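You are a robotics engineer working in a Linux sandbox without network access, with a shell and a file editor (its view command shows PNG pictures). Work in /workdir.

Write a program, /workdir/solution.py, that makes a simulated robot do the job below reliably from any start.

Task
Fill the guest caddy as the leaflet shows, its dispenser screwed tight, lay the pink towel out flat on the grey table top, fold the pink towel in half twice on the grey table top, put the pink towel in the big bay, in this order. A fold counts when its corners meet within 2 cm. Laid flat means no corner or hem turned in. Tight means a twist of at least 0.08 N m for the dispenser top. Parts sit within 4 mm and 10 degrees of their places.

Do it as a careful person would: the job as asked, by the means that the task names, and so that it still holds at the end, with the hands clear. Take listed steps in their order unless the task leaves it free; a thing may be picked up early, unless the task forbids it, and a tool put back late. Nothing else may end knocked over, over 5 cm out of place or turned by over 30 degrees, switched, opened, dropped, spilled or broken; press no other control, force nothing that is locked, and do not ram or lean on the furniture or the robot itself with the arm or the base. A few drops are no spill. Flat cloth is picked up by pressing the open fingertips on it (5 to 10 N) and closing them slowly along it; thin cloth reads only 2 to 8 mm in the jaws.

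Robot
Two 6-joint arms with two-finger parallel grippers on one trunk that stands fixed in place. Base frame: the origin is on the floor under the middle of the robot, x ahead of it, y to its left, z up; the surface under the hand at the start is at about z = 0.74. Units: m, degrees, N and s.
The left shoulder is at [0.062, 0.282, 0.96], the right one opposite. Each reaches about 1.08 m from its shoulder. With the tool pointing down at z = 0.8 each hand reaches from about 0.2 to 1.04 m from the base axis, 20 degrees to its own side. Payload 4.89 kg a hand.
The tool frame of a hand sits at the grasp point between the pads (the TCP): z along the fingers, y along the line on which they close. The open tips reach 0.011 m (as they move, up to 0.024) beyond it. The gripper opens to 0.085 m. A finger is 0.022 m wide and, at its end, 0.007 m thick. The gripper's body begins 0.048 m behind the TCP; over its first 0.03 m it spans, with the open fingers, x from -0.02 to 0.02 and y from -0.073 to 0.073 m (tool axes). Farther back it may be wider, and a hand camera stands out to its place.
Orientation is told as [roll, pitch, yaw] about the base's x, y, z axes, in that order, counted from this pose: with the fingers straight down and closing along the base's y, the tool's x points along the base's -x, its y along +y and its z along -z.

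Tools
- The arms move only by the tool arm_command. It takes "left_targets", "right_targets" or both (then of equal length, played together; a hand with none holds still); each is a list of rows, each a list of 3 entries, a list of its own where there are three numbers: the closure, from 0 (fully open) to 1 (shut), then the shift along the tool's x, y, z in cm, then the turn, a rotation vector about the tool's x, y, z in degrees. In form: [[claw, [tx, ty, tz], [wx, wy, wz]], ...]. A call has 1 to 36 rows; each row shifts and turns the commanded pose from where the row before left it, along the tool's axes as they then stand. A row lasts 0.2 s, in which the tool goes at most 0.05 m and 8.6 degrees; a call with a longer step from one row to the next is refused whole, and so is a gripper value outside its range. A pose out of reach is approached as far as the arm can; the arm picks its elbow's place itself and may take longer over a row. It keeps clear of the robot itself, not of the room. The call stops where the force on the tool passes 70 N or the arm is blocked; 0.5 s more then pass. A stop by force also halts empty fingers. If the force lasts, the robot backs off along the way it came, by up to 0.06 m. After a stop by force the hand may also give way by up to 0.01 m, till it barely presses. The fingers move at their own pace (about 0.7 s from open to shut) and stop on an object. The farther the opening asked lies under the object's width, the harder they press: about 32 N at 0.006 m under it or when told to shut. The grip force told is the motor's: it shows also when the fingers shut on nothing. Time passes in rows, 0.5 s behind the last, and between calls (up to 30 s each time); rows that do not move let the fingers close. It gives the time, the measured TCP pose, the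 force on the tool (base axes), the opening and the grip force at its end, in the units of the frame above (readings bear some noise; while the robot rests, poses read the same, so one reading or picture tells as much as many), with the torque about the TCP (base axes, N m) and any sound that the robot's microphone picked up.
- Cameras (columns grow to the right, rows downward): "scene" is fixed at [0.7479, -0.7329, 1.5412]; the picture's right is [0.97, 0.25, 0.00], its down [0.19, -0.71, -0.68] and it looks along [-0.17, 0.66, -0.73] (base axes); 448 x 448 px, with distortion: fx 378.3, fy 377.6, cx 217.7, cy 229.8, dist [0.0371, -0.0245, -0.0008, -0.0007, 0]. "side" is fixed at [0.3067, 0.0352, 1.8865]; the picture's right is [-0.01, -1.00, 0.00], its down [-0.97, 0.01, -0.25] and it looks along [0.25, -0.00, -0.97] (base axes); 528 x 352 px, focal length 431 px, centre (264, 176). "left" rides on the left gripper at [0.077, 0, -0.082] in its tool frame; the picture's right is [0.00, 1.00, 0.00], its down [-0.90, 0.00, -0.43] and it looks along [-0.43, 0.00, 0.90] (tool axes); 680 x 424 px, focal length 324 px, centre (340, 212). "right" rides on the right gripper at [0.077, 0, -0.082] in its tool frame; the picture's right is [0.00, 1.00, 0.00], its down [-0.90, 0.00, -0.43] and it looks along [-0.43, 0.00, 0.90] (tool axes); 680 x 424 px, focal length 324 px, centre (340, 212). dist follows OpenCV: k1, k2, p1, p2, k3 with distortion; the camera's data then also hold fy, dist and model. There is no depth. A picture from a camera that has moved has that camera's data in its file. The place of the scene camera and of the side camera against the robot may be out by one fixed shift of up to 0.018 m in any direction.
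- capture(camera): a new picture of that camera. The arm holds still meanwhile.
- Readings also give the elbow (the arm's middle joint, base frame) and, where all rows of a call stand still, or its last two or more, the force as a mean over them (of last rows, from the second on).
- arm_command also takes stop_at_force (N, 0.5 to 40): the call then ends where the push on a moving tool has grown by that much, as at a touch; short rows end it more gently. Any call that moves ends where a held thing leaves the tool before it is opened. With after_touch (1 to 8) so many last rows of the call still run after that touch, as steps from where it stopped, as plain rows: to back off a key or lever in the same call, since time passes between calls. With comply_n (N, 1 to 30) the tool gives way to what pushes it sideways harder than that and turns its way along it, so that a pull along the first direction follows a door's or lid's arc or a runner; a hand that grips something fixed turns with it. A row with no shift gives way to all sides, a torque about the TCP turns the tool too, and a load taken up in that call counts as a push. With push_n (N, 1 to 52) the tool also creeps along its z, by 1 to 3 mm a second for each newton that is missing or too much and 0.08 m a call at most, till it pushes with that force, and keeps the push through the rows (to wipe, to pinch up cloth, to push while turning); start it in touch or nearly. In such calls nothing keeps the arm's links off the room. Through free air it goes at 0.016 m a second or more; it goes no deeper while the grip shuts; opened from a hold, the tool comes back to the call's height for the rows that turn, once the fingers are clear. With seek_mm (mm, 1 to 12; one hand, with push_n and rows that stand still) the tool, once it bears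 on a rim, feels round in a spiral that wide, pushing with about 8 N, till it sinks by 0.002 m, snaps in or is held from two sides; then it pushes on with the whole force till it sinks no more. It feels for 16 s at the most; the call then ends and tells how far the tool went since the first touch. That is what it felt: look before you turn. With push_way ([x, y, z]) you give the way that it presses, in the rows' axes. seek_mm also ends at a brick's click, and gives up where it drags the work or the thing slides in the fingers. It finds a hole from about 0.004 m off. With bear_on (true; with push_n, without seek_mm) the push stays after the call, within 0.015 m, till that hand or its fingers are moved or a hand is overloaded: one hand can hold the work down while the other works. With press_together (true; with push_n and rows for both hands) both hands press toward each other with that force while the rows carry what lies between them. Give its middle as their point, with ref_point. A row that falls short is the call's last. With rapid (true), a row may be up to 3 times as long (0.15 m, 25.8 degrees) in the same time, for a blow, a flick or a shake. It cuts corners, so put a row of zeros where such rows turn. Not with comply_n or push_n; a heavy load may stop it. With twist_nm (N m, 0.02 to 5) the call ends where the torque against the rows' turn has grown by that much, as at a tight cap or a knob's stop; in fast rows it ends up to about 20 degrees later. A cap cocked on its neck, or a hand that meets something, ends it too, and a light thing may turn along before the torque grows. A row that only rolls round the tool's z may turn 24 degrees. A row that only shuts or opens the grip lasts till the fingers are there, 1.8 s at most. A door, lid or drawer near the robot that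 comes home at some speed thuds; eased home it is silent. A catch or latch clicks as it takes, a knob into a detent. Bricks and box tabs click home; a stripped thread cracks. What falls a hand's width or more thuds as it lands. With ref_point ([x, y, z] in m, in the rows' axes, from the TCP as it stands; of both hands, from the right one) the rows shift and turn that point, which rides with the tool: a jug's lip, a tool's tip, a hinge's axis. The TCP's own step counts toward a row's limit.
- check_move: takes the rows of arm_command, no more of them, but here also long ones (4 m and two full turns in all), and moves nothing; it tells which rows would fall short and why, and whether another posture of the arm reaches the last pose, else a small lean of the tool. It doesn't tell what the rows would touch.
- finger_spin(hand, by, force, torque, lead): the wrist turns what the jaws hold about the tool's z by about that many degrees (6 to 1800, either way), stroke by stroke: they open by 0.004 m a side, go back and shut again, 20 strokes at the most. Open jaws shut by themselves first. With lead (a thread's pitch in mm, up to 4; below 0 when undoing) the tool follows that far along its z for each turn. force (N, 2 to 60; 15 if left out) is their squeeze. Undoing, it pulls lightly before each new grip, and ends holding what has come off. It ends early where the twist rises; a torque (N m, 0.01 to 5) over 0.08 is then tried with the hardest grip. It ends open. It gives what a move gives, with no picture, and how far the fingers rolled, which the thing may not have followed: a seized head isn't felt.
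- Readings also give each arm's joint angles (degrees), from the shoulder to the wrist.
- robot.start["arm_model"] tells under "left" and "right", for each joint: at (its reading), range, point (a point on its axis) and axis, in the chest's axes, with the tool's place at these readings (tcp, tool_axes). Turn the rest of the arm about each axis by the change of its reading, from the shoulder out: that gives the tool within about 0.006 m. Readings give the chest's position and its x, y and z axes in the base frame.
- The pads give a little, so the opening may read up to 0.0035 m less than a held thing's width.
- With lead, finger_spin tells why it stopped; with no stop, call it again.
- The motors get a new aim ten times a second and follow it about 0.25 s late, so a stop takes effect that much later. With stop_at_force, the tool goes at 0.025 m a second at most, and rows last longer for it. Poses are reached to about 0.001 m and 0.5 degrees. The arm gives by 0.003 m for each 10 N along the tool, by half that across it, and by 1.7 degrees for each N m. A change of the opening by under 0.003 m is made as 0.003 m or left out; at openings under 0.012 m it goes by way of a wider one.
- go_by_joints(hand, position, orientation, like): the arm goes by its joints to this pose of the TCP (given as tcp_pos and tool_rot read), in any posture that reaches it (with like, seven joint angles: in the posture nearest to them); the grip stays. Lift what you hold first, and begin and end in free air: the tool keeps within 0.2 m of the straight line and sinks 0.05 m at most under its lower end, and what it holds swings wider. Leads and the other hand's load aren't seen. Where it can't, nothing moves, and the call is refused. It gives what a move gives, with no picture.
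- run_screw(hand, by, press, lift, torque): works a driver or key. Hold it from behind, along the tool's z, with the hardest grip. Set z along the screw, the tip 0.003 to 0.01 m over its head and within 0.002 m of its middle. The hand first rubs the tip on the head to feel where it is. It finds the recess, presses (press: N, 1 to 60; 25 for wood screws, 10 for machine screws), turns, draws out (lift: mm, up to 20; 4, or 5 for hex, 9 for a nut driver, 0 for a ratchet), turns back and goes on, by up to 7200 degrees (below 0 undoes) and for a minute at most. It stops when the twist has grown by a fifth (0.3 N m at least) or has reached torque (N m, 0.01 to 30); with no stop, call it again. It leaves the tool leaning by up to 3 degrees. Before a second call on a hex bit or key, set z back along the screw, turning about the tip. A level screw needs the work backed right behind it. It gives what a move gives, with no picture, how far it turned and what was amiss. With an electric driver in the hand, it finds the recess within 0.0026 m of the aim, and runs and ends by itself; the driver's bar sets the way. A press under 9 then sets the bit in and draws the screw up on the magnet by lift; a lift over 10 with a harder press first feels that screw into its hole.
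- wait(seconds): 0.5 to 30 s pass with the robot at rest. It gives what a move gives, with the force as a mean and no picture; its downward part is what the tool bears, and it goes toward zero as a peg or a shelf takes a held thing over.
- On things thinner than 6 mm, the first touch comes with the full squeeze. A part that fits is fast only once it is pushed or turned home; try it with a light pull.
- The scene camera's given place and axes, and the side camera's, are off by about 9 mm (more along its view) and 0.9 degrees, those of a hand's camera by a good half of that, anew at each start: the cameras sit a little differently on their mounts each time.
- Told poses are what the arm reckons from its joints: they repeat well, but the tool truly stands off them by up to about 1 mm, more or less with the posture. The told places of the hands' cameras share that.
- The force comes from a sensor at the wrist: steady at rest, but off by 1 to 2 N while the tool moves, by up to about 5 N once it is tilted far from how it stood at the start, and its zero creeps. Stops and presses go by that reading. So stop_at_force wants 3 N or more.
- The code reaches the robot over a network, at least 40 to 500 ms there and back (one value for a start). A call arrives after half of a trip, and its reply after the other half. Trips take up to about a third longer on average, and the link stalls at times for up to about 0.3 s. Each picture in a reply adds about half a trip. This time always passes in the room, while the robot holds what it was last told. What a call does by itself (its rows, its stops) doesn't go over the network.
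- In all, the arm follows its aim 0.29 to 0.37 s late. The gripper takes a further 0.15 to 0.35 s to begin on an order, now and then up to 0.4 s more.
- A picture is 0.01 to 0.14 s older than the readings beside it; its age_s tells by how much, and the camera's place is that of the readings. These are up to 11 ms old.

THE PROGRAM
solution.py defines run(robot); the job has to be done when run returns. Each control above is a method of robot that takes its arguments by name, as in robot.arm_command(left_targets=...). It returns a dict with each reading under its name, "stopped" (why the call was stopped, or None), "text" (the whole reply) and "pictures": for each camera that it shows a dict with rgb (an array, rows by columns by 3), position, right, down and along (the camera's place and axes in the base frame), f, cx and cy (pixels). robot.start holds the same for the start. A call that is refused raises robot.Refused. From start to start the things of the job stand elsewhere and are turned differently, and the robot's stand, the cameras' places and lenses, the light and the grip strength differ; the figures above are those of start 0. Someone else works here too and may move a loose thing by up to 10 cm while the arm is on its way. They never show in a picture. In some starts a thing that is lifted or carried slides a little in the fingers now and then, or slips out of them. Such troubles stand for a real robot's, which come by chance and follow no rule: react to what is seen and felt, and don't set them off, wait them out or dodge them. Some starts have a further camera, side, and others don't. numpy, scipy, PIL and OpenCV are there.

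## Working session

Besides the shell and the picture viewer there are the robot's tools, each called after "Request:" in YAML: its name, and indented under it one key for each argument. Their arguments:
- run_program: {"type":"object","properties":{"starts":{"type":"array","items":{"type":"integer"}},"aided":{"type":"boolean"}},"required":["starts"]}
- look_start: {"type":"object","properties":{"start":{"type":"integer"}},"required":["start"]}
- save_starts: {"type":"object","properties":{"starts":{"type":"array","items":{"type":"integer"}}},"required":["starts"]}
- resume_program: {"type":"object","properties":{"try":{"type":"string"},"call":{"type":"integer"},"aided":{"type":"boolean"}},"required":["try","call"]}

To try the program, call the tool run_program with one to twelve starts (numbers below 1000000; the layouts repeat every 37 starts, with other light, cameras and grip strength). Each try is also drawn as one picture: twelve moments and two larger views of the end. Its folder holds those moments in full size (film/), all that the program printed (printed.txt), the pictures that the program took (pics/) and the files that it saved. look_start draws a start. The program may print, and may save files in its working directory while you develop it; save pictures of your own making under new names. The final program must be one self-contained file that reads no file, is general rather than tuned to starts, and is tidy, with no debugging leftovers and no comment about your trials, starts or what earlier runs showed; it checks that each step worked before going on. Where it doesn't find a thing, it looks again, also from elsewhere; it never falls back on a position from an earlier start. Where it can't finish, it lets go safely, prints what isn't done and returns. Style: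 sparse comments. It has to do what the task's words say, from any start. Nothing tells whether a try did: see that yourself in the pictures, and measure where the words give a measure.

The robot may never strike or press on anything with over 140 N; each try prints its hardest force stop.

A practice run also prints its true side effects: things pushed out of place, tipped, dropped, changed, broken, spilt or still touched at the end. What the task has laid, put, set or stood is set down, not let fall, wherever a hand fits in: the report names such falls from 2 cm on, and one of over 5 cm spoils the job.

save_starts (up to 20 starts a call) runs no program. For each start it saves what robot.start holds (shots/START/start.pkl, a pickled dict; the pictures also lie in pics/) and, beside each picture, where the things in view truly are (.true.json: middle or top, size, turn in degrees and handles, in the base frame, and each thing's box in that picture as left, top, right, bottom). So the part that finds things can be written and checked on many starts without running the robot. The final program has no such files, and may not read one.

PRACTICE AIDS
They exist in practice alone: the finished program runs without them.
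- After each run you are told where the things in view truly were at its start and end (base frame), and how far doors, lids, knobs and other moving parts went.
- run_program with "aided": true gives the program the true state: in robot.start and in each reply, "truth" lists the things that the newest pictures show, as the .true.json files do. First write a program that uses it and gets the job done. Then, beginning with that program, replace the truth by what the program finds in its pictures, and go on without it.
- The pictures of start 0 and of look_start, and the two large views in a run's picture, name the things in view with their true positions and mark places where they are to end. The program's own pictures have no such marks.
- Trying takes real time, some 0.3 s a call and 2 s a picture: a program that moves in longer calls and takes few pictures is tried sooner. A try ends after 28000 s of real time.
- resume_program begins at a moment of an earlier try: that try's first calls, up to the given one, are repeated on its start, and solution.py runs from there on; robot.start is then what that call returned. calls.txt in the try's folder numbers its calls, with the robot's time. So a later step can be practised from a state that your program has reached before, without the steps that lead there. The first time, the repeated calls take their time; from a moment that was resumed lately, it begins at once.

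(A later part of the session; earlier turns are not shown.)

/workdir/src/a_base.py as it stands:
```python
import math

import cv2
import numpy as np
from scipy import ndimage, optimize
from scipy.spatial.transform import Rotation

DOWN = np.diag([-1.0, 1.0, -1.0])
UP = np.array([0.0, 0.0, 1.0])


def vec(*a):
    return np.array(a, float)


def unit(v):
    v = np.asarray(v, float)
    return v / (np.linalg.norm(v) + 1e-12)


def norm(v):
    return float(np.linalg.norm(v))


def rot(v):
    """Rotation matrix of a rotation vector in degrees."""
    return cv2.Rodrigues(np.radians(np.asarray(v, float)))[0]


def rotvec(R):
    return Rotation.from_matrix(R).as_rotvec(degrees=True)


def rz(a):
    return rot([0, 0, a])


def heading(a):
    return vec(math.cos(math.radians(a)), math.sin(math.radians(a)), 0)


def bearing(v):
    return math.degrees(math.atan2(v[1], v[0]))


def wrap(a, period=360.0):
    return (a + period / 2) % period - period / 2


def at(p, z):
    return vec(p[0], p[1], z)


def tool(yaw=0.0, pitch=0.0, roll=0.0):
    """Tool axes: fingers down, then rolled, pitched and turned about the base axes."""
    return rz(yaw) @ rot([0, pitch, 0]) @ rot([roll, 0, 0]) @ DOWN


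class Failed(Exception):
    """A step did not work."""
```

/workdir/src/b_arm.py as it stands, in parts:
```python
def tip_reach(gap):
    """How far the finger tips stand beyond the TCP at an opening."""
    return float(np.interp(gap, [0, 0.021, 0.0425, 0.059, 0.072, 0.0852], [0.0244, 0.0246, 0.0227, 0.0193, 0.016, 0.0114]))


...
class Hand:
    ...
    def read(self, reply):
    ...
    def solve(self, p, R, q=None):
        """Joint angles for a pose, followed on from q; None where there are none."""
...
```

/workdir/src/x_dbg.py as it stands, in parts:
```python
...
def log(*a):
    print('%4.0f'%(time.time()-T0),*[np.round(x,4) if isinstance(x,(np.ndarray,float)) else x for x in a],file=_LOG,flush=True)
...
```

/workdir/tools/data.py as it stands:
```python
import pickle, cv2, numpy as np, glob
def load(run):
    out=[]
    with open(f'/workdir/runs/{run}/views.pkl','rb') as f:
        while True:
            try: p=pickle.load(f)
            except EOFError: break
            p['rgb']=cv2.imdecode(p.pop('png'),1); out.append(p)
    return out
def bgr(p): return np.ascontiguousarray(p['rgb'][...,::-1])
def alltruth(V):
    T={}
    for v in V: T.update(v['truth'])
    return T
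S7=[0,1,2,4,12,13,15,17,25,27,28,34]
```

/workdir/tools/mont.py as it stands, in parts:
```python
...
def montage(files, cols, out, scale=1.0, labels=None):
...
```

View /workdir/v/a.png

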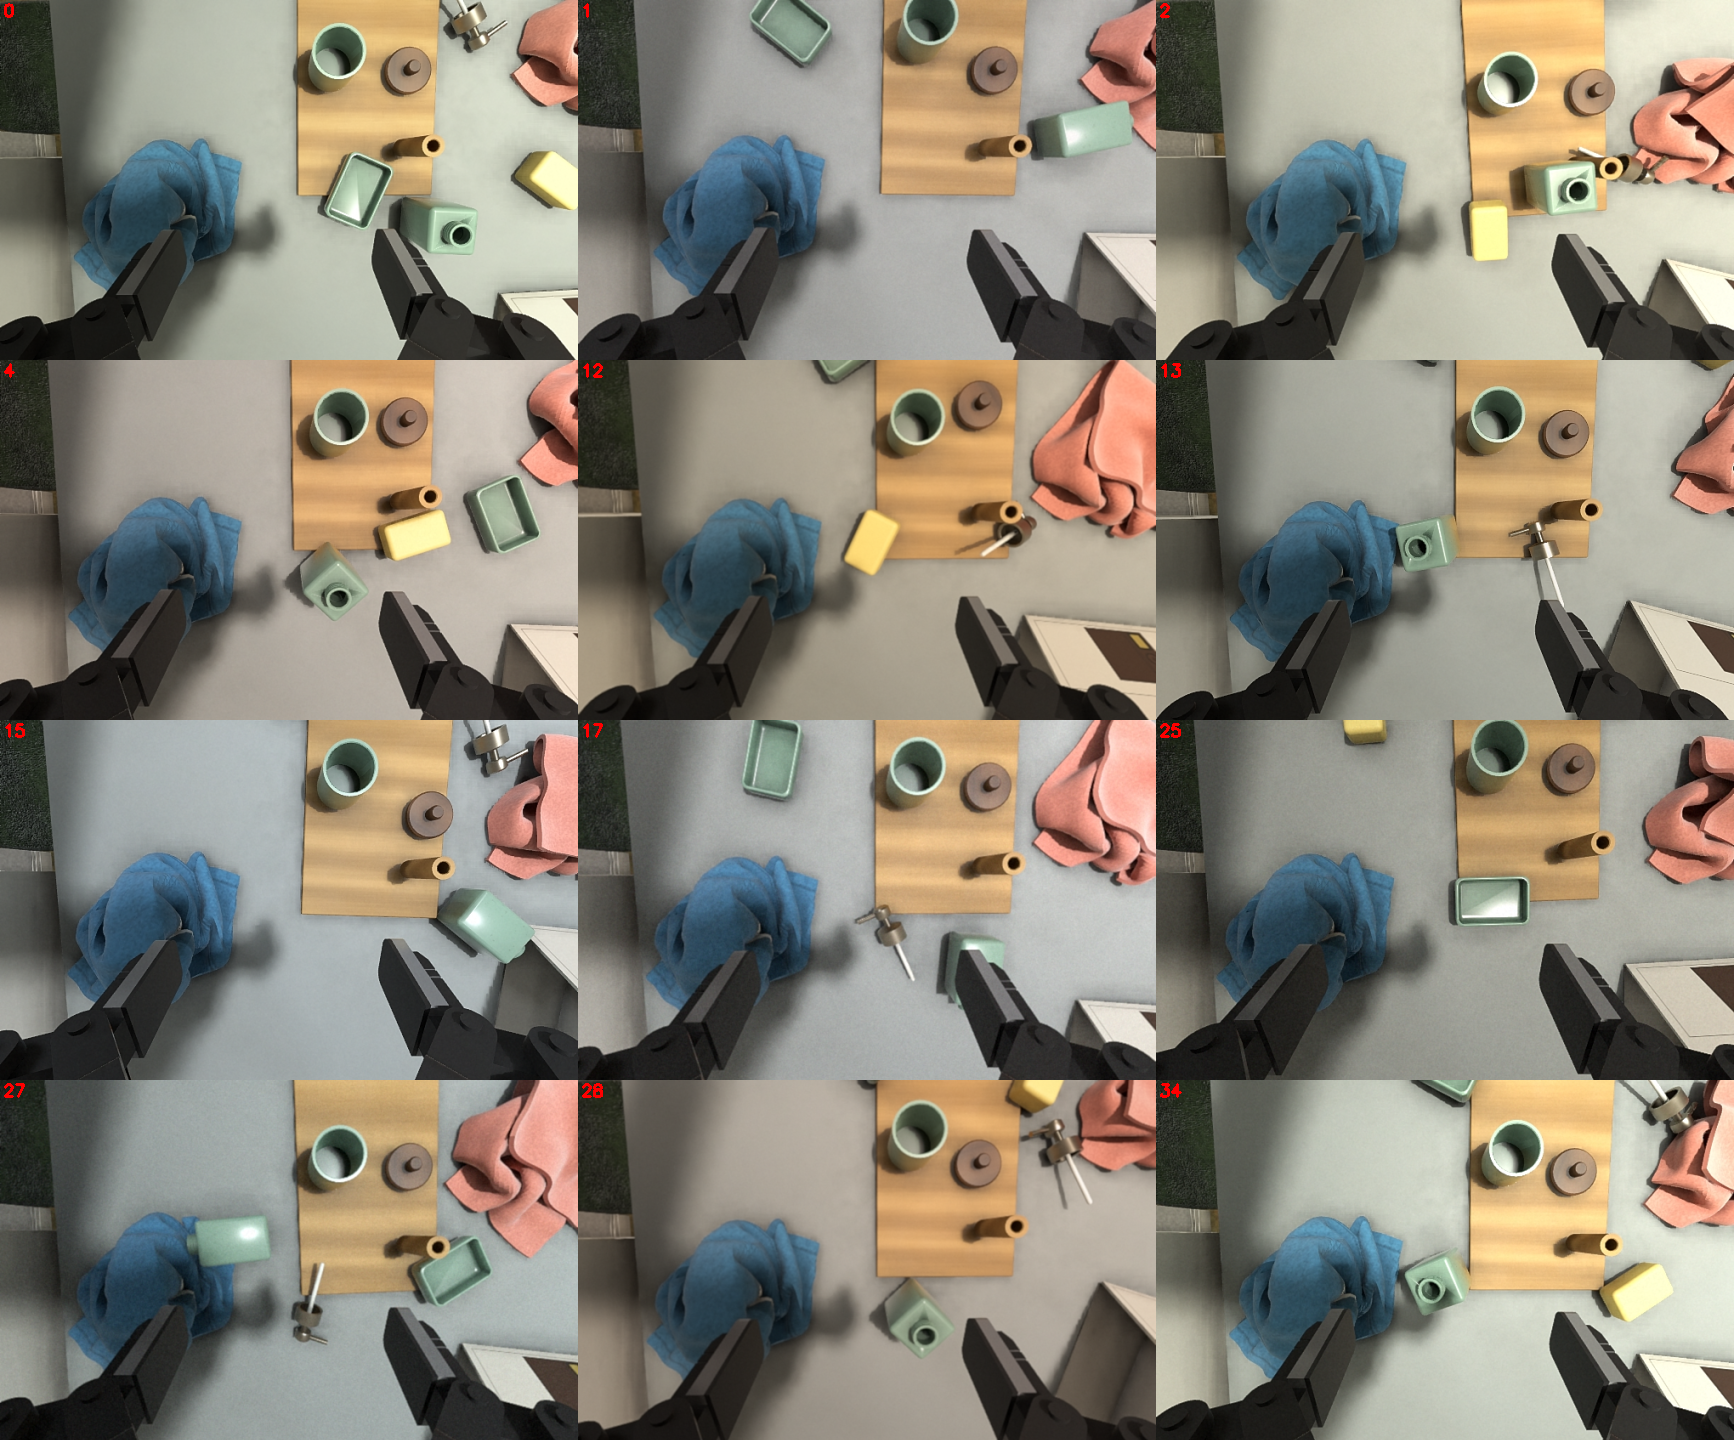

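```bash
cd /workdir; python3 - <<'E'
import sys; sys.path.insert(0,'tools')
from data import *; from mont import montage
ims=[]
def crop(v,p,r=70,s=4):
    A=np.array([v['right'],v['down'],v['along']]); q=A@(np.array(p)-v['position']); u=q[:2]/q[2]*v['f']+[v['cx'],v['cy']]
    im=cv2.getRectSubPix(bgr(v),(2*r,2*r),(float(u[0]),float(u[1]))); return cv2.resize(im,None,fx=s,fy=s,interpolation=cv2.INTER_CUBIC)
for s,n,k in ((0,'dispenser top',0),(15,'dispenser top',1),(13,'dispenser top',0),(12,'dispenser top',0),(0,'square dispenser bottle',0),(17,'square dispenser bottle',1),(0,'wooden jar lid',0),(4,'oblong soap holder',0)):
    V=load(f'007_start{s}'); T=alltruth(V); v=[v for v in V if v['tag']==n][k]
    ims.append(crop(v,T[n]['centre'],75,3))
montage(ims,4,'v/a.png',1)
E
```

```text
(no output)
```

View /workdir/v/a.png

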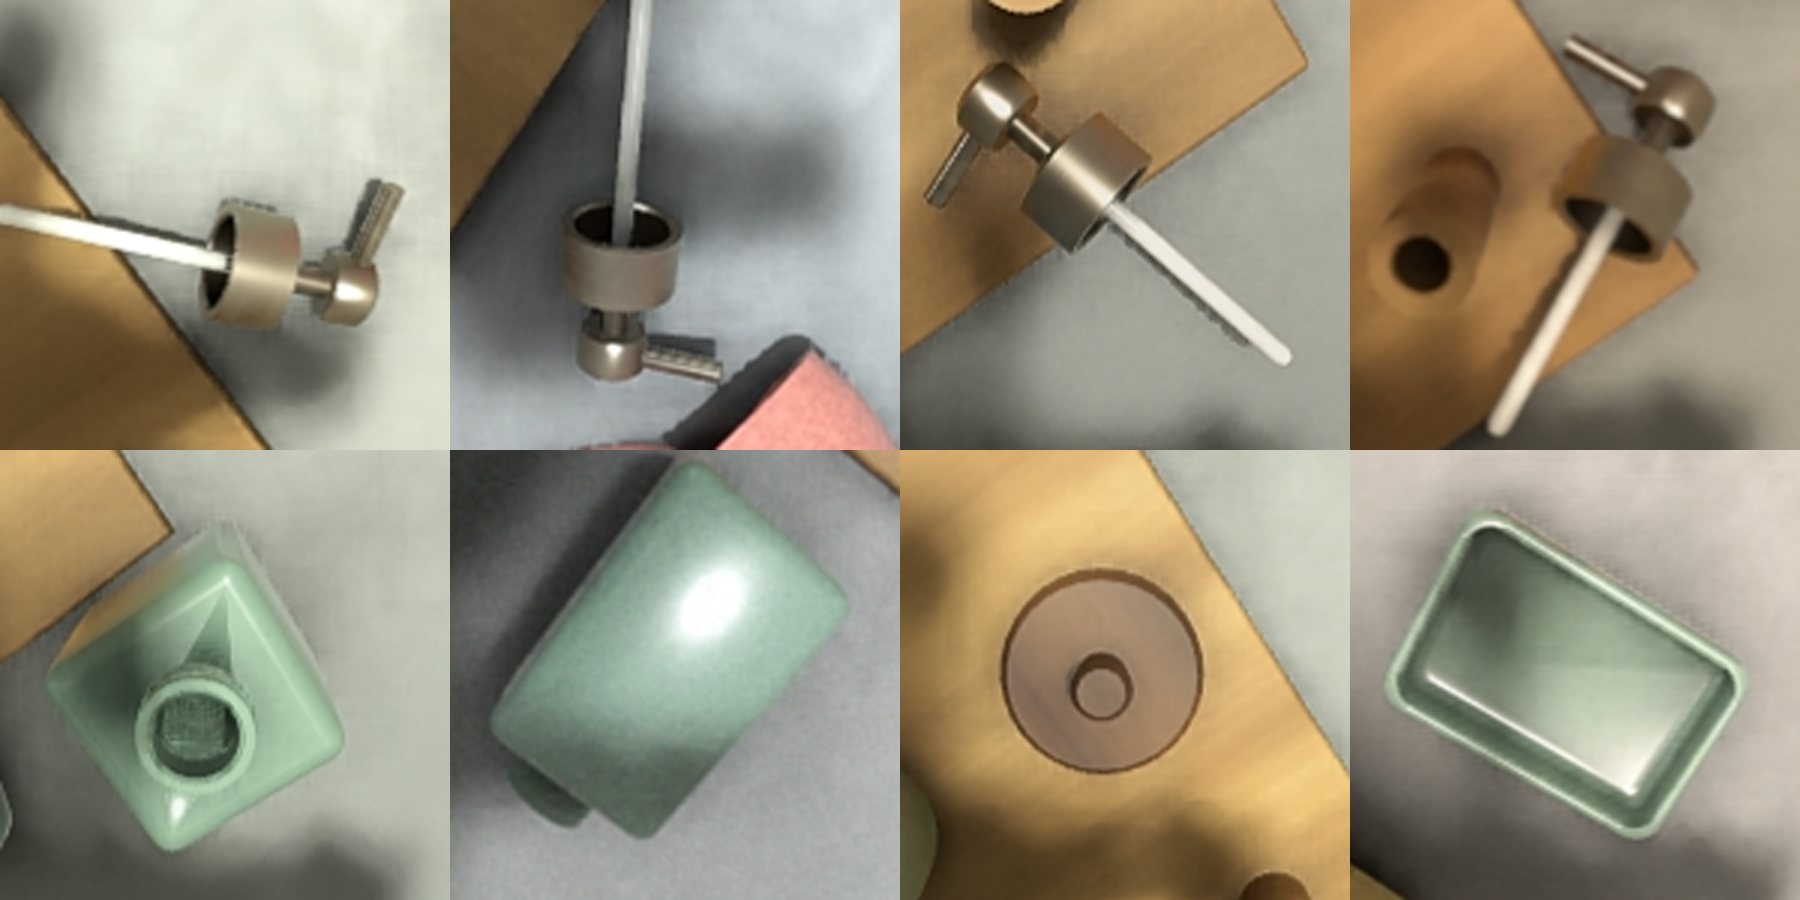

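```bash
cd /workdir; python3 - <<'E'
import sys; sys.path.insert(0,'tools')
from data import *
def chroma(rgb):
    l=np.log(cv2.GaussianBlur(rgb.astype(np.float32),(0,0),0.8)+6); return l[...,0]-l[...,1], l[...,2]-l[...,1], l[...,1]
def mode(v):
    a,b,l=chroma(v['rgb']); m=(l>4.3)&(l<5.5)&(abs(a)<.2)&(abs(b)<.25)
    H,_,_=np.histogram2d(a[m],b[m],bins=51,range=[[-.255,.255]]*2); H=cv2.GaussianBlur(H,(0,0),1); i,j=np.unravel_index(H.argmax(),H.shape); return np.array([i-25,j-25])*.01
def proj(v,p):
    A=np.array([v['right'],v['down'],v['along']]); q=A@(np.array(p)-v['position']); return (q[:2]/q[2]*v['f']+[v['cx'],v['cy']]).round().astype(int)
C={}
for s in S7:
    V=load(f'007_start{s}'); T=alltruth(V)
    M=np.array([mode(v) for v in V if v['cam']=='right']); w=np.median(M,0)
    print(s,w.round(2),M.std(0).round(3),np.median([mode(v) for v in V if v['cam']=='left'],0).round(2),end=' | ')
    for v in V:
        if v['tag']!='sur': continue
        a,b,l=chroma(v['rgb'])
        for n,dz,o in (('yellow guest soap',.015,0),('wooden jar lid',-.002,.017),('oblong soap holder',-.008,0),('pink towel',.01,0),('dispenser top',0,0),('guest set board',-.033,0),('square dispenser bottle',.028,.018)):
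            if n not in T: continue
            u=proj(v,np.array(T[n]['centre'])+[o,0,dz])
            if 3<u[0]<677 and 3<u[1]<260: C.setdefault(n,[]).append([np.median(x[u[1]-2:u[1]+3,u[0]-2:u[0]+3])-y for x,y in ((a,w[0]),(b,w[1]),(l,0))])
print()
for n,c in C.items(): print(n,np.percentile(c,[5,25,50,75,95],axis=0).T.round(2).tolist())
E
```

```text
0 [-0.03 -0.08] [0.004 0.   ] [ 0.01 -0.08] | 1 [ 0.   -0.02] [0. 0.] [-0.02 -0.01] | 2 [ 0.  -0.1] [0.    0.005] [-0.02 -0.07] | 4 [ 0.04 -0.06] [0. 0.] [ 0.05 -0.09] | 12 [ 0.05 -0.12] [0.    0.004] [ 0.04 -0.1 ] | 13 [ 0.   -0.07] [0.002 0.   ] [-0.01 -0.08] | 15 [-0.04  0.  ] [0.005 0.005] [-0.03 -0.01] | 17 [-0.02 -0.01] [0.005 0.   ] [-0.08  0.02] | 25 [-0.01 -0.06] [0.003 0.   ] [-0.03 -0.05] | 27 [-0.05 -0.01] [0. 0.] [-0.01 -0.03] | 28 [ 0.05 -0.07] [0. 0.] [ 0.02 -0.08] | 34 [-0.02 -0.07] [0.004 0.002] [-0.03 -0.05] | 
yellow guest soap [[0.0, 0.02, 0.04, 0.08, 0.13], [-0.49, -0.42, -0.32, -0.27, -0.14], [5.09, 5.43, 5.51, 5.55, 5.56]]
wooden jar lid [[0.16, 0.2, 0.22, 0.25, 0.33], [-0.31, -0.17, -0.14, -0.12, -0.08], [3.85, 4.74, 4.84, 4.94, 5.09]]
oblong soap holder [[-0.17, -0.16, -0.14, -0.12, -0.05], [-0.14, -0.12, -0.09, -0.08, -0.03], [4.43, 4.81, 5.09, 5.28, 5.44]]
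pink towel [[0.3, 0.38, 0.41, 0.43, 0.49], [-0.12, -0.1, -0.09, -0.09, -0.08], [4.91, 5.07, 5.1, 5.15, 5.26]]
guest set board [[-0.02, 0.21, 0.22, 0.24, 0.29], [-0.48, -0.38, -0.33, -0.3, -0.17], [3.94, 4.77, 4.99, 5.06, 5.15]]
dispenser top [[-0.0, 0.01, 0.04, 0.13, 0.22], [-0.3, -0.19, -0.05, -0.01, 0.01], [3.37, 4.49, 4.83, 5.17, 5.36]]
square dispenser bottle [[-0.17, -0.15, -0.14, -0.11, -0.08], [-0.12, -0.1, -0.09, -0.07, -0.05], [4.37, 4.54, 5.06, 5.31, 5.42]]
```

```bash
cd /workdir; sed -i 's/^from scipy import ndimage, optimize$/from scipy.spatial import ConvexHull/' src/a_base.py; cat > src/c_view.py <<'E'


# Hue (degrees in log chroma against the table), its spread, and the least saturation.
COLOURS = {
    'green': (-147, 24, 0.075),
    'yellow': (-84, 11, 0.15),
    'board': (-56, 9, 0.2),
    'wood': (-37, 14, 0.11),
    'pink': (-12, 9, 0.2),
    'metal': (-48, 24, 0.04),
    'blue': (150, 25, 0.2),
}


def ramp(x, low, high):
    return np.clip((x - low) / (high - low), 0, 1)


def sample(image, uv):
    """Bilinear values of an image at an array of pixel positions."""
    flat = uv.reshape(-1, 2).astype(np.float32)
    n = len(flat)
    flat = np.resize(flat, (n // 1024 + 1, 1024, 2))
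    out = cv2.remap(image, flat, None, cv2.INTER_LINEAR, borderMode=cv2.BORDER_CONSTANT)
    return out.reshape((-1,) + image.shape[2:])[:n].reshape(uv.shape[:-1] + image.shape[2:])


class Pose:
    def __init__(self, p, R=None):
        self.p, self.R = np.array(p, float), np.eye(3) if R is None else R

    def __call__(self, *x):
        return np.asarray(x[0] if len(x) == 1 else x, float) @ self.R.T + self.p

    def __matmul__(self, other):
        return Pose(self(other.p), self.R @ other.R)

    def inverse(self):
        return Pose(-self.R.T @ self.p, self.R.T)

    @property
    def yaw(self):
        return bearing(self.R[:, 0])


class View:
    """One picture of a hand camera; mount is that camera's shared correction."""

    def __init__(self, picture, mount, hand, gap):
        self.told = Pose(picture['position'], np.array([unit(picture[k]) for k in ('right', 'down', 'along')]).T)
        self.mount, self.hand, self.gap = mount, hand, gap
        self.f, self.centre = picture['f'], vec(picture['cx'] - 0.5, picture['cy'] - 0.5)
        logs = np.log(cv2.GaussianBlur(picture['rgb'].astype(np.float32), (0, 0), 0.7) + 8)
        self.size = logs.shape[1::-1]
        self.light = logs.mean(axis=2)
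        chroma = np.dstack([logs[..., 0] - logs[..., 1], logs[..., 2] - logs[..., 1]])
        some = chroma[::3, ::3][(self.light[::3, ::3] > 4.2) & (self.light[::3, ::3] < 5.5)]
        counts = np.histogram2d(*some.T, bins=41, range=[[-0.205, 0.205]] * 2)[0]
        grey = np.unravel_index(cv2.GaussianBlur(counts, (0, 0), 1).argmax(), counts.shape)
        self.chroma = chroma - np.float32(mount.setdefault('grey', (vec(*grey) - 20) * 0.01))
        self.saturation, hue = cv2.cartToPolar(self.chroma[..., 0], self.chroma[..., 1], angleInDegrees=True)
        self.hue = hue
        self.maps = {}
        self.update()

    def update(self):
        self.pose = self.told @ self.mount['fix']
        self.eye = self.pose.p
        self.clear = np.zeros(self.size[::-1], np.float32)
        self.clear[3:-3, 3:-3] = 1
        for piece in finger_outlines(self.gap):
            hull = cv2.convexHull(self.project(self.hand(piece)).astype(np.int32))
            cv2.fillConvexPoly(self.clear, hull, 0)
            cv2.polylines(self.clear, [hull], True, 0, 11 if self.mount['known'] else 45)

    def project(self, points, pose=None):
        pose = pose or self.pose
        q = (points - pose.p) @ pose.R
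        return q[..., :2] * (self.f / np.maximum(q[..., 2:], 0.01)) + self.centre

    def ground(self, uv, z):
        """Where the rays of these pixels meet the level z."""
        uv = (np.asarray(uv, float) - self.centre) / self.f
        rays = np.concatenate([uv, np.ones_like(uv[..., :1])], axis=-1) @ self.pose.R.T
        return self.eye + rays * ((z - self.eye[2]) / np.minimum(rays[..., 2:], -0.05))

    def colour(self, name):
        if name not in self.maps:
            hue, spread, least = COLOURS[name]
            off = np.abs((self.hue - hue + 180) % 360 - 180)
            self.maps[name] = (ramp(off, 1.6 * spread, 0.8 * spread) * ramp(self.saturation, 0.6 * least, 1.4 * least)
                               * ramp(self.light, 3.2, 3.6)).astype(np.float32)
        return self.maps[name]

    def features(self, name):
        """Brightness, chroma and the share of one colour, in one image."""
        if (name,) not in self.maps:
            self.maps[name,] = np.dstack([self.light, self.chroma, self.colour(name)])
        return self.maps[name,]


def finger_outlines(gap):
    """Convex outlines of what the gripper's own camera sees of it, in tool axes."""
    tip, y = tip_reach(gap), gap / 2
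    pieces = []
    for s in (-1, 1):
        pad = [(y, tip), (y + 0.008, tip), (y + 0.014, tip - 0.02), (y, tip - 0.04), (y + 0.018, tip - 0.04)]
        link = [(y, tip - 0.038), (y + 0.03, tip - 0.038), (0.075, -0.06), (0.004, -0.06)]
        pieces.append(np.array([(x, s * a, z) for x in (-0.011, 0.011) for a, z in pad]))
        pieces.append(np.array([(x, s * a, z) for x in (-0.02, 0.02) for a, z in link]))
    return pieces


def ring(radius, z=0.0, x=0.0, y=0.0, n=28):
    a = np.arange(n) * 2 * np.pi / n
    return np.c_[x + radius * np.cos(a), y + radius * np.sin(a), np.full(n, z)]


def frame(hx, hy, z=0.0, r=0.0, x=0.0, y=0.0):
    """A rectangle of half sizes hx, hy with corners of radius r, anticlockwise."""
    out = []
    for k, (sx, sy) in enumerate(((1, 1), (-1, 1), (-1, -1), (1, -1))):
        for a in np.linspace(90 * k, 90 * k + 90, 4 if r else 1):
            out.append(vec(x + sx * (hx - r), y + sy * (hy - r), z) + r * heading(a))
    return np.array(out)


def resample(loop, spacing):
    """Evenly spaced points and tangents along a closed polyline."""
    closed = np.vstack([loop, loop[:1]])
    steps = np.diff(closed, axis=0)
    lengths = np.linalg.norm(steps, axis=1) + 1e-9
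    ends = np.cumsum(lengths)
    n = max(6, int(ends[-1] / spacing))
    s = (np.arange(n) + 0.5) * ends[-1] / n
    k = np.searchsorted(ends, s)
    tangents = steps[k] / lengths[k, None]
    return closed[k + 1] - tangents * (ends[k] - s)[:, None], tangents


class Shape:
    """A thing as convex pieces, with rims (loop, step in brightness outward) on its top."""

    def __init__(self, colour, pieces, rims=(), spacing=0.003, trust=1.0):
        self.colour, self.spacing, self.trust = colour, spacing, trust
        self.pieces = [np.vstack(p) for p in pieces]
        self.points = np.vstack(self.pieces)
        self.planes = [np.unique(ConvexHull(p).equations.round(5), axis=0) for p in self.pieces]
        self.rims = [resample(loop, spacing) + (step,) for loop, step in rims]

    def hides(self, points, eye):
        """Which points (own axes) lie behind the shape as seen from the eye."""
        hidden = np.zeros(len(points), bool)
        for planes in self.planes:
            start = points @ planes[:, :3].T + planes[:, 3] + 0.0006
            slope = (eye - points) @ planes[:, :3].T
            t = -start / np.where(np.abs(slope) < 1e-9, 1e-9, slope)
            enter = np.where(slope < 0, t, 0).max(axis=1)
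            hidden |= np.maximum(enter, 0) < np.minimum(np.where(slope >= 0, t, 1).min(axis=1), 1)
        return hidden

    def edges(self, view, pose):
        """Visible edge points (own axes), their outward normals in the picture, and their kind."""
        eye = pose.inverse()(view.eye)
        found = []
        for piece in self.pieces:
            order = cv2.convexHull(view.project(pose(piece)).astype(np.float32), returnPoints=False)[:, 0]
            points, tangents = resample(piece[order], self.spacing)
            found.append((points, tangents, np.full(len(points), 2)))
        for points, tangents, step in self.rims:
            if eye[2] - points[0, 2] > 0.25 * norm(eye - points[0]):
                found.append((points, -tangents, np.full(len(points), step)))
        points, tangents, kinds = (np.concatenate(x) for x in zip(*found))
        uv = view.project(pose(points))
        along = view.project(pose(points + tangents * 0.001)) - uv
        normals = along[:, ::-1] * [1, -1] / (np.linalg.norm(along, axis=1, keepdims=True) + 1e-9)
        keep = (sample(view.clear, uv) > 0.9) & ~self.hides(points, eye)
        return points[keep], uv[keep], normals[keep], kinds[keep]


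def match_edges(shape, pose, view, reach, others=()):
    """For each visible edge point of the model, the best edge in the picture within reach pixels."""
    points, uv, normals, kinds = shape.edges(view, pose)
    for other, place in others:
        back = place.inverse()
        keep = ~other.hides(back(pose(points)), back(view.eye))
        points, uv, normals, kinds = points[keep], uv[keep], normals[keep], kinds[keep]
    if len(points) < 4:
        return None
    t = np.arange(-2 * math.ceil(reach) - 2, 2 * math.ceil(reach) + 3) * 0.5
    line = uv[:, None] + normals[:, None] * t[:, None]
    side = normals[:, None, ::-1] * [1.2, -1.2]
    image = view.features(shape.colour)
    profile = (sample(image, line + side) + sample(image, line - side)) / 2
    step, t = profile[:, 4:] - profile[:, :-4], t[2:-2]
    polarity = np.where(np.abs(kinds) == 1, kinds, 0)[:, None]
    light = np.where(polarity != 0, np.maximum(step[..., 0] * polarity, 0), np.abs(step[..., 0]))
    outline = (kinds == 2)[:, None]
    strength = (np.where(outline, 0.5, 1) * light + 1.5 * np.hypot(step[..., 1], step[..., 2])
                - np.where(outline, 0.3, 0) * step[..., 3]).clip(0)
    strength *= sample(view.clear, line[:, 2:-2]) > 0.9
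    best = (np.sqrt(strength) * np.exp(-0.5 * (t / (1.2 * reach)) ** 2)).argmax(axis=1).clip(1, len(t) - 2)
    rows = np.arange(len(best))
    for _ in range(2):
        best = (best + np.array([strength[rows, best + d] for d in (-1, 0, 1)]).argmax(axis=0) - 1).clip(1, len(t) - 2)
    a, b, c = (strength[rows, best + d] for d in (-1, 0, 1))
    offset = t[best] + 0.5 * (0.5 * (a - c) / np.minimum(a - 2 * b + c, -1e-6)).clip(-1, 1)
    weight = b ** 2 / (b ** 2 + 0.12 ** 2) * np.where(kinds == 2, shape.trust, 1)
    return points, uv + normals * offset[:, None], normals, weight, offset


def fit(shape, pose, views, reaches=(8, 5, 3, 2), loose=(0.02, 0.02, 0.01, 8, 8, 20), mount=None, others=()):
    """Move a model until its edges lie on those of the pictures.

    loose gives the expected error of the pose (m, degrees); with mount, that camera's correction is fitted too.
    """
    scale = np.array(tuple(loose) + ((0.005,) * 3 + (0.6,) * 3 if mount else ()))
    middle = pose(shape.points.mean(axis=0))
    first = mount['fix'] if mount else None

    def unpack(x):
        x = x * scale
        turn = rot(x[3:6])
        moved = Pose(middle + turn @ (pose.p - middle) + x[:3], turn @ pose.R)
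        return moved, first @ Pose(x[6:9], rot(x[9:])) if mount else None

    def residuals(x, matches):
        moved, fix = unpack(x)
        return np.concatenate([((v.project(moved(m[0]), v.told @ fix if v.mount is mount else None) - m[1]) * m[2]).sum(1)
                               for v, m in matches])

    x = np.zeros(len(scale))
    for reach in reaches:
        matches = [(v, match_edges(shape, unpack(x)[0], v, reach, others)) for v in views]
        matches = [(v, m) for v, m in matches if m]
        if not matches:
            break
        weight = np.concatenate([m[3] for _, m in matches])
        r = residuals(x, matches)
        J = np.array([residuals(x + 0.01 * e, matches) - r for e in np.eye(len(x))]).T / 0.01
        dx = np.zeros(len(x))
        for _ in range(5):
            w = 0.25 * weight / (1 + ((r + J @ dx) / (0.3 * reach)) ** 2) ** 2 / max(1, reach / 3) ** 2
            dx = -np.linalg.solve(J.T @ (J * w[:, None]) + np.eye(len(x)), J.T @ (w * r) + x)
        x = x + dx
        if mount:
            mount['fix'] = unpack(x)[1]
            for v in views:
                v.update()
    return unpack(x)[0]


def support(shape, pose, views, others=()):
    """The share of the model's visible edges that the pictures bear out."""
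    matches = [m for m in (match_edges(shape, pose, v, 2, others) for v in views) if m]
    if not matches:
        return 0.0
    weight, offset = (np.concatenate([m[k] for m in matches]) for k in (3, 4))
    return float((weight * np.exp(-0.5 * (offset / 1.0) ** 2)).sum() / (len(weight) + 15))
E
cat > tools/dev.py <<'E'
import sys; sys.path.insert(0,'/workdir/tools')
from data import *; from mont import montage
import glob as _g
for _f in sorted(_g.glob('/workdir/src/[a-d]_*.py')): exec(compile(open(_f).read(),_f,'exec'))
def mkviews(V,mounts=None):
    mounts=mounts or {s:{'fix':Pose([0,0,0]),'known':False} for s in('left','right')}
    out=[]
    for p in V:
        if 'tool' not in p: continue
        v=View(p,mounts[p['cam']],Pose(p['tool'][0],p['tool'][1]),p['tool'][2]); v.raw=p; v.tag=p['tag']; v.cam=p['cam']; out.append(v)
    return out,mounts
def draw(v,items,s=2,centre=None,r=90,matches=False):
    im=bgr(v.raw).copy(); im[v.clear==0]=im[v.clear==0]//2+np.uint8([60,0,0])
    im=cv2.resize(im,None,fx=s,fy=s,interpolation=cv2.INTER_CUBIC)
    for sh,po in items:
        P,uv,n,k=sh.edges(v,po)
        for u,kk in zip(uv,k): cv2.circle(im,tuple(((u+0.5)*s*8-4).astype(int)),8,(0,0,255) if kk==2 else (255,0,0),-1,cv2.LINE_AA,3)
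    if centre is not None:
        u=(v.project(centre)+.5)*s; im=cv2.getRectSubPix(im,(2*r*s,2*r*s),(float(u[0]),float(u[1])))
    return im
def fitdims(make,d0,cases,reaches=(3,2,2),free=None):
    """cases: list of (pose, views); make(d)->Shape; estimates dims with poses fixed"""
    d=np.array(d0,float)
    for reach in reaches:
        sh=make(d); Js=[];rs=[];ws=[]
        alts=[make(d+0.0002*e) for e in np.eye(len(d))]
        for po,views in cases:
            for v in views:
                m=match_edges(sh,po,v,reach)
                if not m: continue
                P,uv,n,k=sh.edges(v,po); J=[]
                for a in alts:
                    P2,uv2,n2,k2=a.edges(v,po)
                    if len(P2)==0: J.append(np.zeros(len(P))); continue
                    D=np.linalg.norm(P[:,None]-P2[None],axis=2)+(k[:,None]!=k2[None])*1+(n@n2.T<0.95)*1; j=D.argmin(1)
                    J.append(np.clip(((uv2[j]-uv)*(n+n2[j])/2).sum(1)*(D.min(1)<sh.spacing),-1,1))
                Js.append(np.array(J).T); rs.append(m[4]); ws.append(m[3])
        J=np.vstack(Js); r=np.concatenate(rs); w0=np.concatenate(ws); dx=np.zeros(len(d))
        for _ in range(6):
            w=w0/(1+((r-J@dx)/(0.4*reach))**2)**2
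            dx=np.linalg.solve(J.T@(J*w[:,None])+0.05*np.eye(len(d)),J.T@(w*r))
        d=d+dx*0.0002
    return d
E
cat > tools/t_caddy.py <<'E'
exec(open('/workdir/tools/dev.py').read())
def make(d):
    deck,wall,hb,wy,sx,sh,jx,jr,ox,ohx,ohy,ys=d
    return Shape('wood',[[frame(.13,(ys+.14)/2,z,y=(ys-.14)/2) for z in (0,hb)],[frame(.13,(.14-ys+.004)/2,z,y=(.14+ys-.004)/2) for z in (0,deck)]],
      [(frame(.13-wall,(ys+.14)/2-wall,hb,y=(ys-.14)/2),0),(frame(sh,sh,deck,x=sx,y=wy),0),(ring(jr,deck,jx,wy),0),(frame(ohx,ohy,deck,x=ox,y=wy),0)],0.008)
d=[0.016,0.008,0.03,0.096,0.093,0.027,0.015,0.029,-0.075,0.0435,0.0295,0.052]
D={s:mkviews([p for p in load(f'007_start{s}') if p['cam']=='left']) for s in S7[:8]}
for it in range(3):
    cases=[]; C=make(d)
    for s,(V,M) in D.items():
        T=alltruth([v.raw for v in V]); po=Pose(at(T['guest caddy']['centre'],0.74))
        vs=[v for v in V if v.tag=='cal']
        po2=fit(C,po,vs,(10,6,4,3,2,2) if it==0 else (3,2,2),(0.01,0.01,1e-5,1e-3,1e-3,3),M['left']); M['left']['known']=True
        for v in vs: v.update()
        cases.append((po2,vs))
        if it==2: print(s,((po2.p-po.p)*1000).round(2),round(po2.yaw,2),(M['left']['fix'].p*1000).round(1),rotvec(M['left']['fix'].R).round(2),round(support(C,po2,vs),2))
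    d=fitdims(make,d,cases,(4,3,2) if it==0 else (2,2)); print((d*1000).round(2))
C=make(d)
montage([draw(v,[(C,cases[0][0])]) for v in cases[0][1][:2]],1,'v/a.png')
E
time python3 tools/t_caddy.py
```

```text
[ 15.05   6.53  29.44  96.45  94.47  26.51  14.3   28.43 -76.69  43.52
  29.57  51.08]
[ 15.12   6.51  29.24  96.64  94.47  26.46  14.21  28.44 -76.85  43.56
  29.56  51.27]
0 [ 1.43  1.65 -0.  ] 0.02 [-6.   3.6 -8.8] [0.36 0.26 0.31] 0.85
1 [ 0.02  0.49 -0.  ] 0.36 [ 4.7 -0.9  4.8] [-0.12  0.28 -0.06] 0.87
2 [-1.33 -0.88 -0.  ] -0.33 [-7.1  2.5 -1.6] [0.06 0.16 0.37] 0.82
4 [-0.45  1.93 -0.  ] -0.54 [-3.3  0.6  5.7] [ 0.24 -0.45  0.69] 0.82
12 [-1.76  0.25 -0.  ] 0.08 [-4.5 -0.3 -0.5] [-0.22  0.26  0.4 ] 0.86
13 [-1.59 -0.52 -0.  ] 0.38 [-1.5 -1.1 -7.9] [-0.25 -0.1  -0.44] 0.52
15 [-0.85 -0.03 -0.  ] -0.19 [-3.1  3.   3.4] [-0.13  0.49  0.2 ] 0.85
17 [ 0.5   1.84 -0.  ] -0.67 [ 0.2 -1.   6.1] [ 0.13 -0.56  0.91] 0.86
[ 15.23   6.52  29.05  96.73  94.33  26.47  14.12  28.43 -76.88  43.53
  29.54  51.45]
real	0m13.943s
user	0m13.561s
sys	0m0.516s
```

View /workdir/v/a.png

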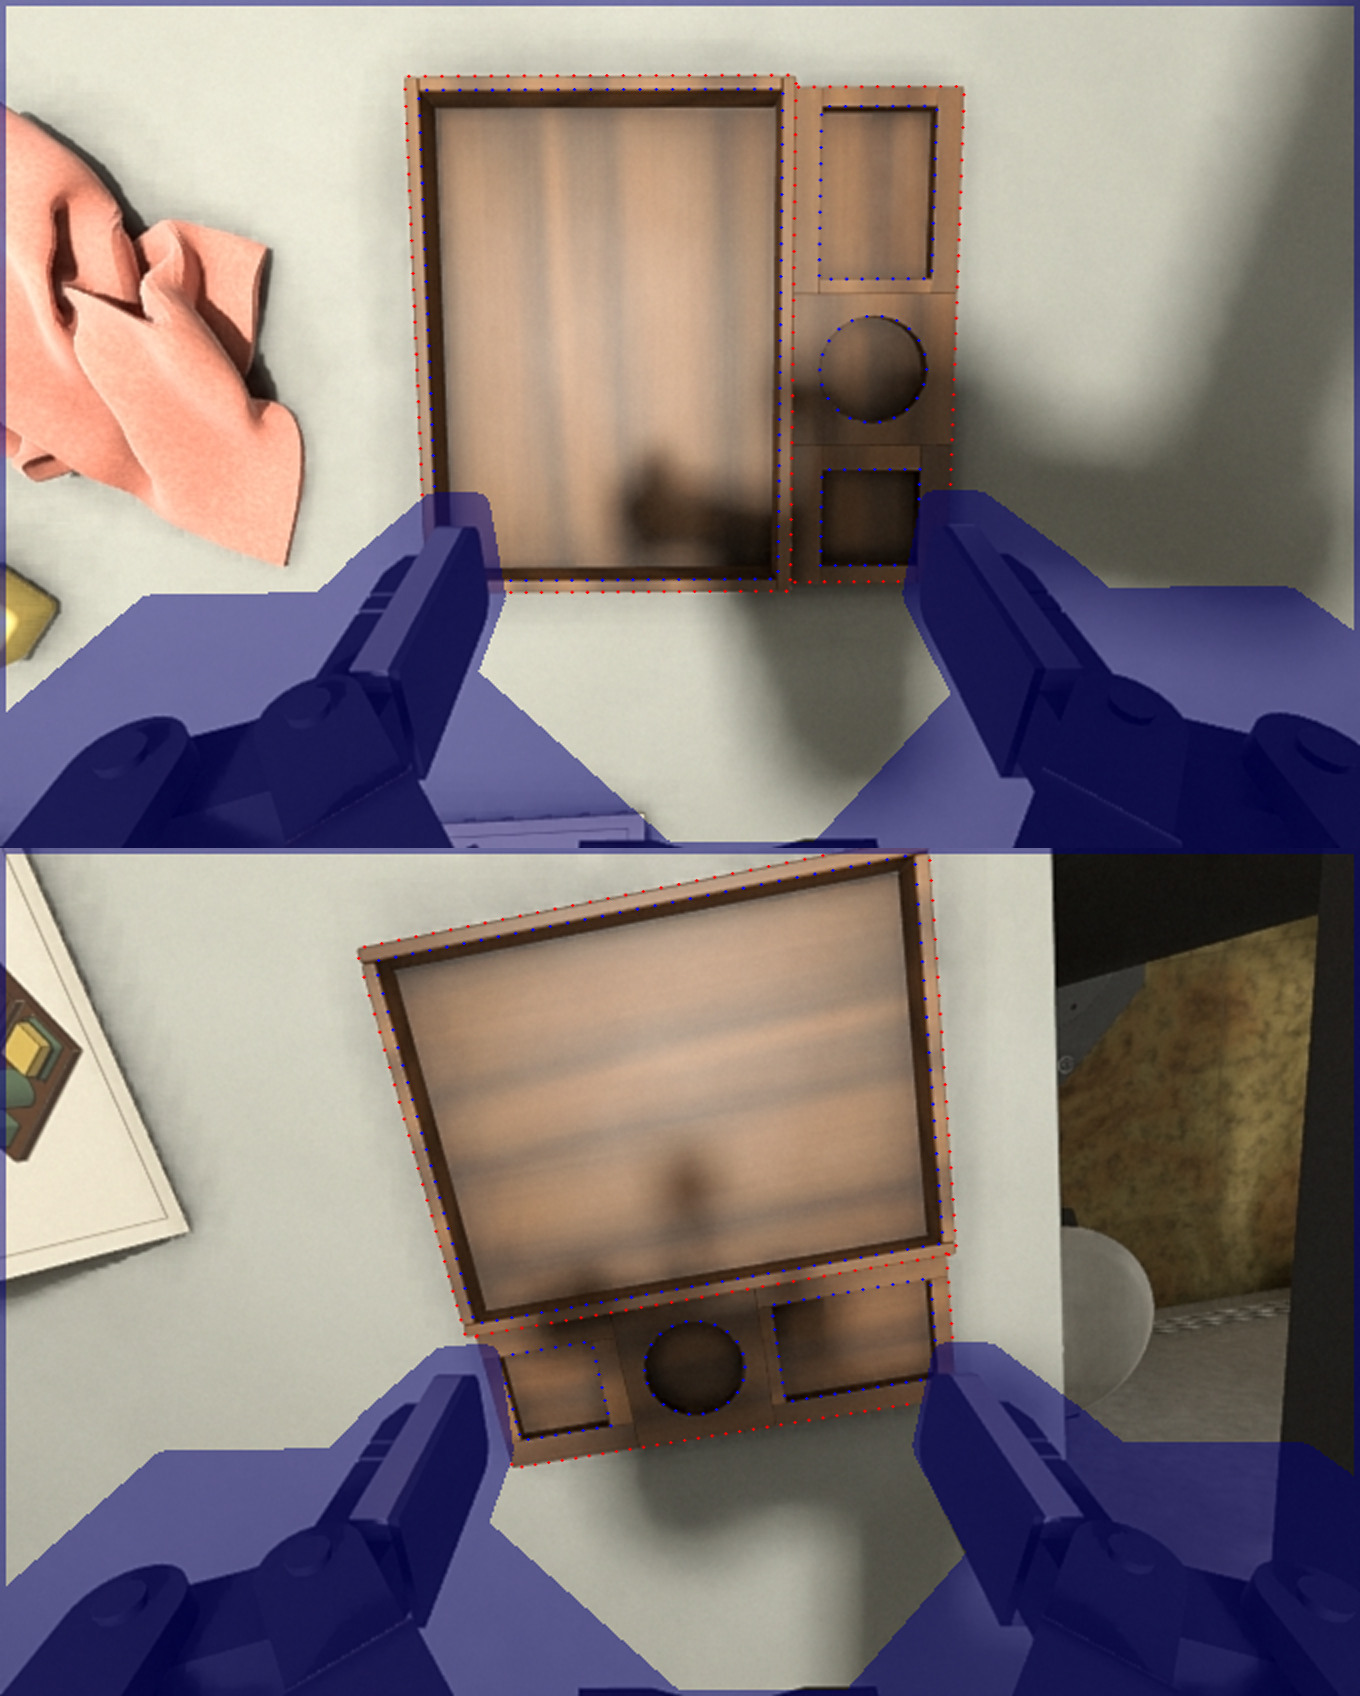

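```bash
cd /workdir; python3 - <<'E'
s=open('src/c_view.py').read()
s=s.replace("""link = [(y, tip - 0.038), (y + 0.03, tip - 0.038), (0.075, -0.06), (0.004, -0.06)]""","""link = [(y, tip - 0.038), (y + 0.022, tip - 0.038), (0.075, -0.055), (max(0, y - 0.025), -0.055)]""")
s=s.replace("for x in (-0.02, 0.02) for a, z in link","for x in (-0.016, 0.016) for a, z in link")
s=s.replace("""    strength *= sample(view.clear""","""    if reach > 8:
        strength = (-0.5 * step[..., 3] * outline).clip(0)
    strength *= sample(view.clear""")
open('src/c_view.py','w').write(s)
E
cat > src/d_models.py <<'E'


# Models stand on z = 0 with their long side along x. The pump's z = 0 is its collar's lower edge, x its spout.
WELL_Y, DECK, FLOOR = 0.0967, 0.016, 0.006
WELL_X = {'bottle': 0.0944, 'jar': 0.0141, 'holder': -0.0769}
BAY = (0.122, 0.088, -0.044)


def block(hx, hy, low, high, r=0.0, bevel=0.0, y=0.0):
    levels = [(low, bevel), (low + 0.3 * bevel, 0.3 * bevel), (low + bevel, 0),
              (high - bevel, 0), (high - 0.3 * bevel, 0.3 * bevel), (high, bevel)]
    return [frame(hx - d, hy - d, z, r and max(r - d, 0.0005), y=y) for z, d in (levels if bevel else levels[::5])]


def rod(radius, low, high, x=0.0, y=0.0, n=28):
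    return [ring(radius, z, x, y, n) for z in (low, high)]


CADDY = Shape('wood', [block(0.13, 0.0958, 0, 0.0293, y=-0.0442), block(0.13, 0.046, 0, 0.0153, y=0.094)],
              [(frame(0.1235, 0.0893, 0.0293, y=-0.0442), 0),
               (frame(0.0265, 0.0265, 0.0153, x=WELL_X['bottle'], y=WELL_Y), 0),
               (ring(0.0285, 0.0153, WELL_X['jar'], WELL_Y), 0),
               (frame(0.0435, 0.0295, 0.0153, x=WELL_X['holder'], y=WELL_Y), 0)], 0.008)
E
cat > tools/t_parts.py <<'E'
exec(open('/workdir/tools/dev.py').read())
def calib(s):
    V,M=mkviews(load(f'007_start{s}')); T=alltruth([v.raw for v in V])
    po=Pose(at(T['guest caddy']['centre'],0.74))
    vs=[v for v in V if v.tag in('cal','over') and v.cam=='left']
    po2=fit(CADDY,po,vs,(20,12,6,4,3,2,2),(0.01,0.01,1e-5,1e-3,1e-3,3),M['left']); M['left']['known']=True
    vr=[v for v in V if v.tag in('cal',) and v.cam=='right']
    fit(CADDY,po2,vr,(20,12,6,4,3,2,2),(0.0007,0.0007,1e-5,1e-3,1e-3,0.2),M['right']); M['right']['known']=True
    for v in V: v.update()
    info=(s,((po2.p-po.p)*1000).round(2),round(po2.yaw,2),round(support(CADDY,po2,vs),2),round(support(CADDY,po2,vr),2))
    return V,M,T,info
if __name__=='__main__':
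    MM={}
    for s in S7:
        V,M,T,info=calib(s); print(*info); MM[s]={k:(m['fix'].p,m['fix'].R,m['grey']) for k,m in M.items()}
    pickle.dump(MM,open('/workdir/v/mounts7.pkl','wb'))
E
cat >> tools/dev.py <<'E'
def cal7(s,tags=None):
    MM=pickle.load(open('/workdir/v/mounts7.pkl','rb'))[s]
    M={k:{'fix':Pose(m[0],m[1]),'known':True,'grey':m[2]} for k,m in MM.items()}
    raw=load(f'007_start{s}'); T=alltruth(raw)
    return mkviews([p for p in raw if tags is None or p['tag'] in tags],M)[0],T
NAMES={'bottle':'square dispenser bottle','jar':'round guest jar','lid':'wooden jar lid','holder':'oblong soap holder','soap':'yellow guest soap','pump':'dispenser top','board':'guest set board'}
E
python3 tools/t_parts.py
cat > tools/t_dims.py <<'E'
exec(open('/workdir/tools/dev.py').read())
MK={
'bottle':(lambda d:Shape('green',[block(d[0],d[0],0,d[1],d[2],d[3]),rod(d[4],d[1]-0.002,d[5])],[(ring(d[7],d[5]),-1),(ring(d[6],d[5]),1)],trust=0.7),[0.025,0.077,0.005,0.004,0.0125,0.091,0.009,0.012],0.0455),
'jar':(lambda d:Shape('green',[rod(d[0],0,d[1])],[(ring(d[0],d[1]),-1),(ring(d[2],d[1]),1)],trust=0.7),[0.027,0.06,0.024],0.03),
'lid':(lambda d:Shape('wood',[rod(d[0],d[1],d[2]),rod(d[3],d[2]-0.001,d[4])],[(ring(d[5],d[2]),-1),(ring(d[6],d[4]),-1)]),[0.027,0.005,0.012,0.0075,0.029,0.026,0.0065],0.0145),
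'holder':(lambda d:Shape('green',[block(d[0],d[1],0,d[2],d[3])],[(frame(d[0]-d[4],d[1]-d[4],d[2],d[5]),1)]),[0.042,0.028,0.022,0.008,0.003,0.005],0.011),
'soap':(lambda d:Shape('yellow',[block(d[0],d[1],0,d[2],d[3],d[4])]),[0.0355,0.0215,0.03,0.005,0.004],0.015),
'board':(lambda d:Shape('board',[block(d[0],d[1],0,d[2]),rod(d[3],d[2]-0.001,d[4],d[5],d[6])],[(ring(d[7],d[4],d[5],d[6]),1)],0.004),[0.16,0.085,0.009,0.012,0.085,0.115,0.045,0.0055],0.0425)}
D={s:cal7(s,['sur','obl']+list(NAMES.values())) for s in (0,1,2,4,15,17,25,28)}
ims=[]
for n,(make,d,h) in MK.items():
    for it in range(2):
        sh=make(d); cases=[]; out=[]
        for s,(V,T) in D.items():
            t=T.get(NAMES[n])
            if t is None or t['tilt']>0: continue
            po=Pose(vec(*t['centre'])-[0,0,h],rz(t['yaw']+90))
            vs=[v for v in V if norm(v.eye-po.p)<0.42 and sample(v.clear,v.project(po.p[None]))[0]>0.5]
            if n=='board': vs=vs[:6]
            p2=fit(sh,po,vs,(4,3,2),(0.002,0.002,1e-5,1e-3,1e-3,1)); cases.append((p2,vs)); out.append((s,((p2.p-po.p)[:2]*1000).round(1).tolist(),round(support(sh,p2,vs),2)))
        d=fitdims(make,d,cases[:5],(5,3,2) if it==0 else (2,))
    print(n,(d*1000).round(1),out)
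    sh=make(d); po,vs=cases[0]
    for v in (min(vs,key=lambda v:norm(v.eye-po.p)),[v for v in vs if v.tag=='obl'][0]): ims.append(draw(v,[(sh,po)],3,po(0,0,h) if n!='board' else po(0.115,0.045,0.04),60))
montage(ims,4,'v/a.png')
E
time python3 tools/t_dims.py
```

```text
0 [ 1.47  1.59 -0.  ] 0.11 0.83 0.61
1 [ 0.07  0.4  -0.  ] 0.03 0.86 0.53
2 [-1.32 -0.98 -0.  ] -0.28 0.78 0.55
4 [-0.35  1.85 -0.  ] -0.15 0.8 0.49
12 [-1.7   0.15 -0.  ] -0.12 0.85 0.55
13 [-1.68  0.23 -0.  ] -0.06 0.86 0.62
15 [-0.76 -0.14 -0.  ] -0.07 0.85 0.58
17 [ 0.53  1.72 -0.  ] -0.04 0.85 0.54
25 [ 0.49  1.99 -0.  ] 0.03 0.77 0.57
27 [-0.38  0.71 -0.  ] -0.05 0.85 0.58
28 [ 1.01  1.04 -0.  ] 0.05 0.81 0.56
34 [-2.31  0.51 -0.  ] 0.06 0.79 0.47
bottle [24.8 79.7  4.9  5.  11.  91.5  8.5 11.9] [(0, [1.3, -1.5], 0.35), (2, [-0.0, 0.2], 0.36), (25, [0.6, -0.8], 0.38)]Traceback (most recent call last):
  File "/workdir/tools/t_dims.py", line 24, in <module>
    for v in (min(vs,key=lambda v:norm(v.eye-po.p)),[v for v in vs if v.tag=='obl'][0]): ims.append(draw(v,[(sh,po)],3,po(0,0,h) if n!='board' else po(0.115,0.045,0.04),60))
                                                    ~~~~~~~~~~~~~~~~~~~~~~~~~~~~~~~^^^
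IndexError: list index out of range

real	0m6.289s
user	0m5.365s
sys	0m1.107s
```

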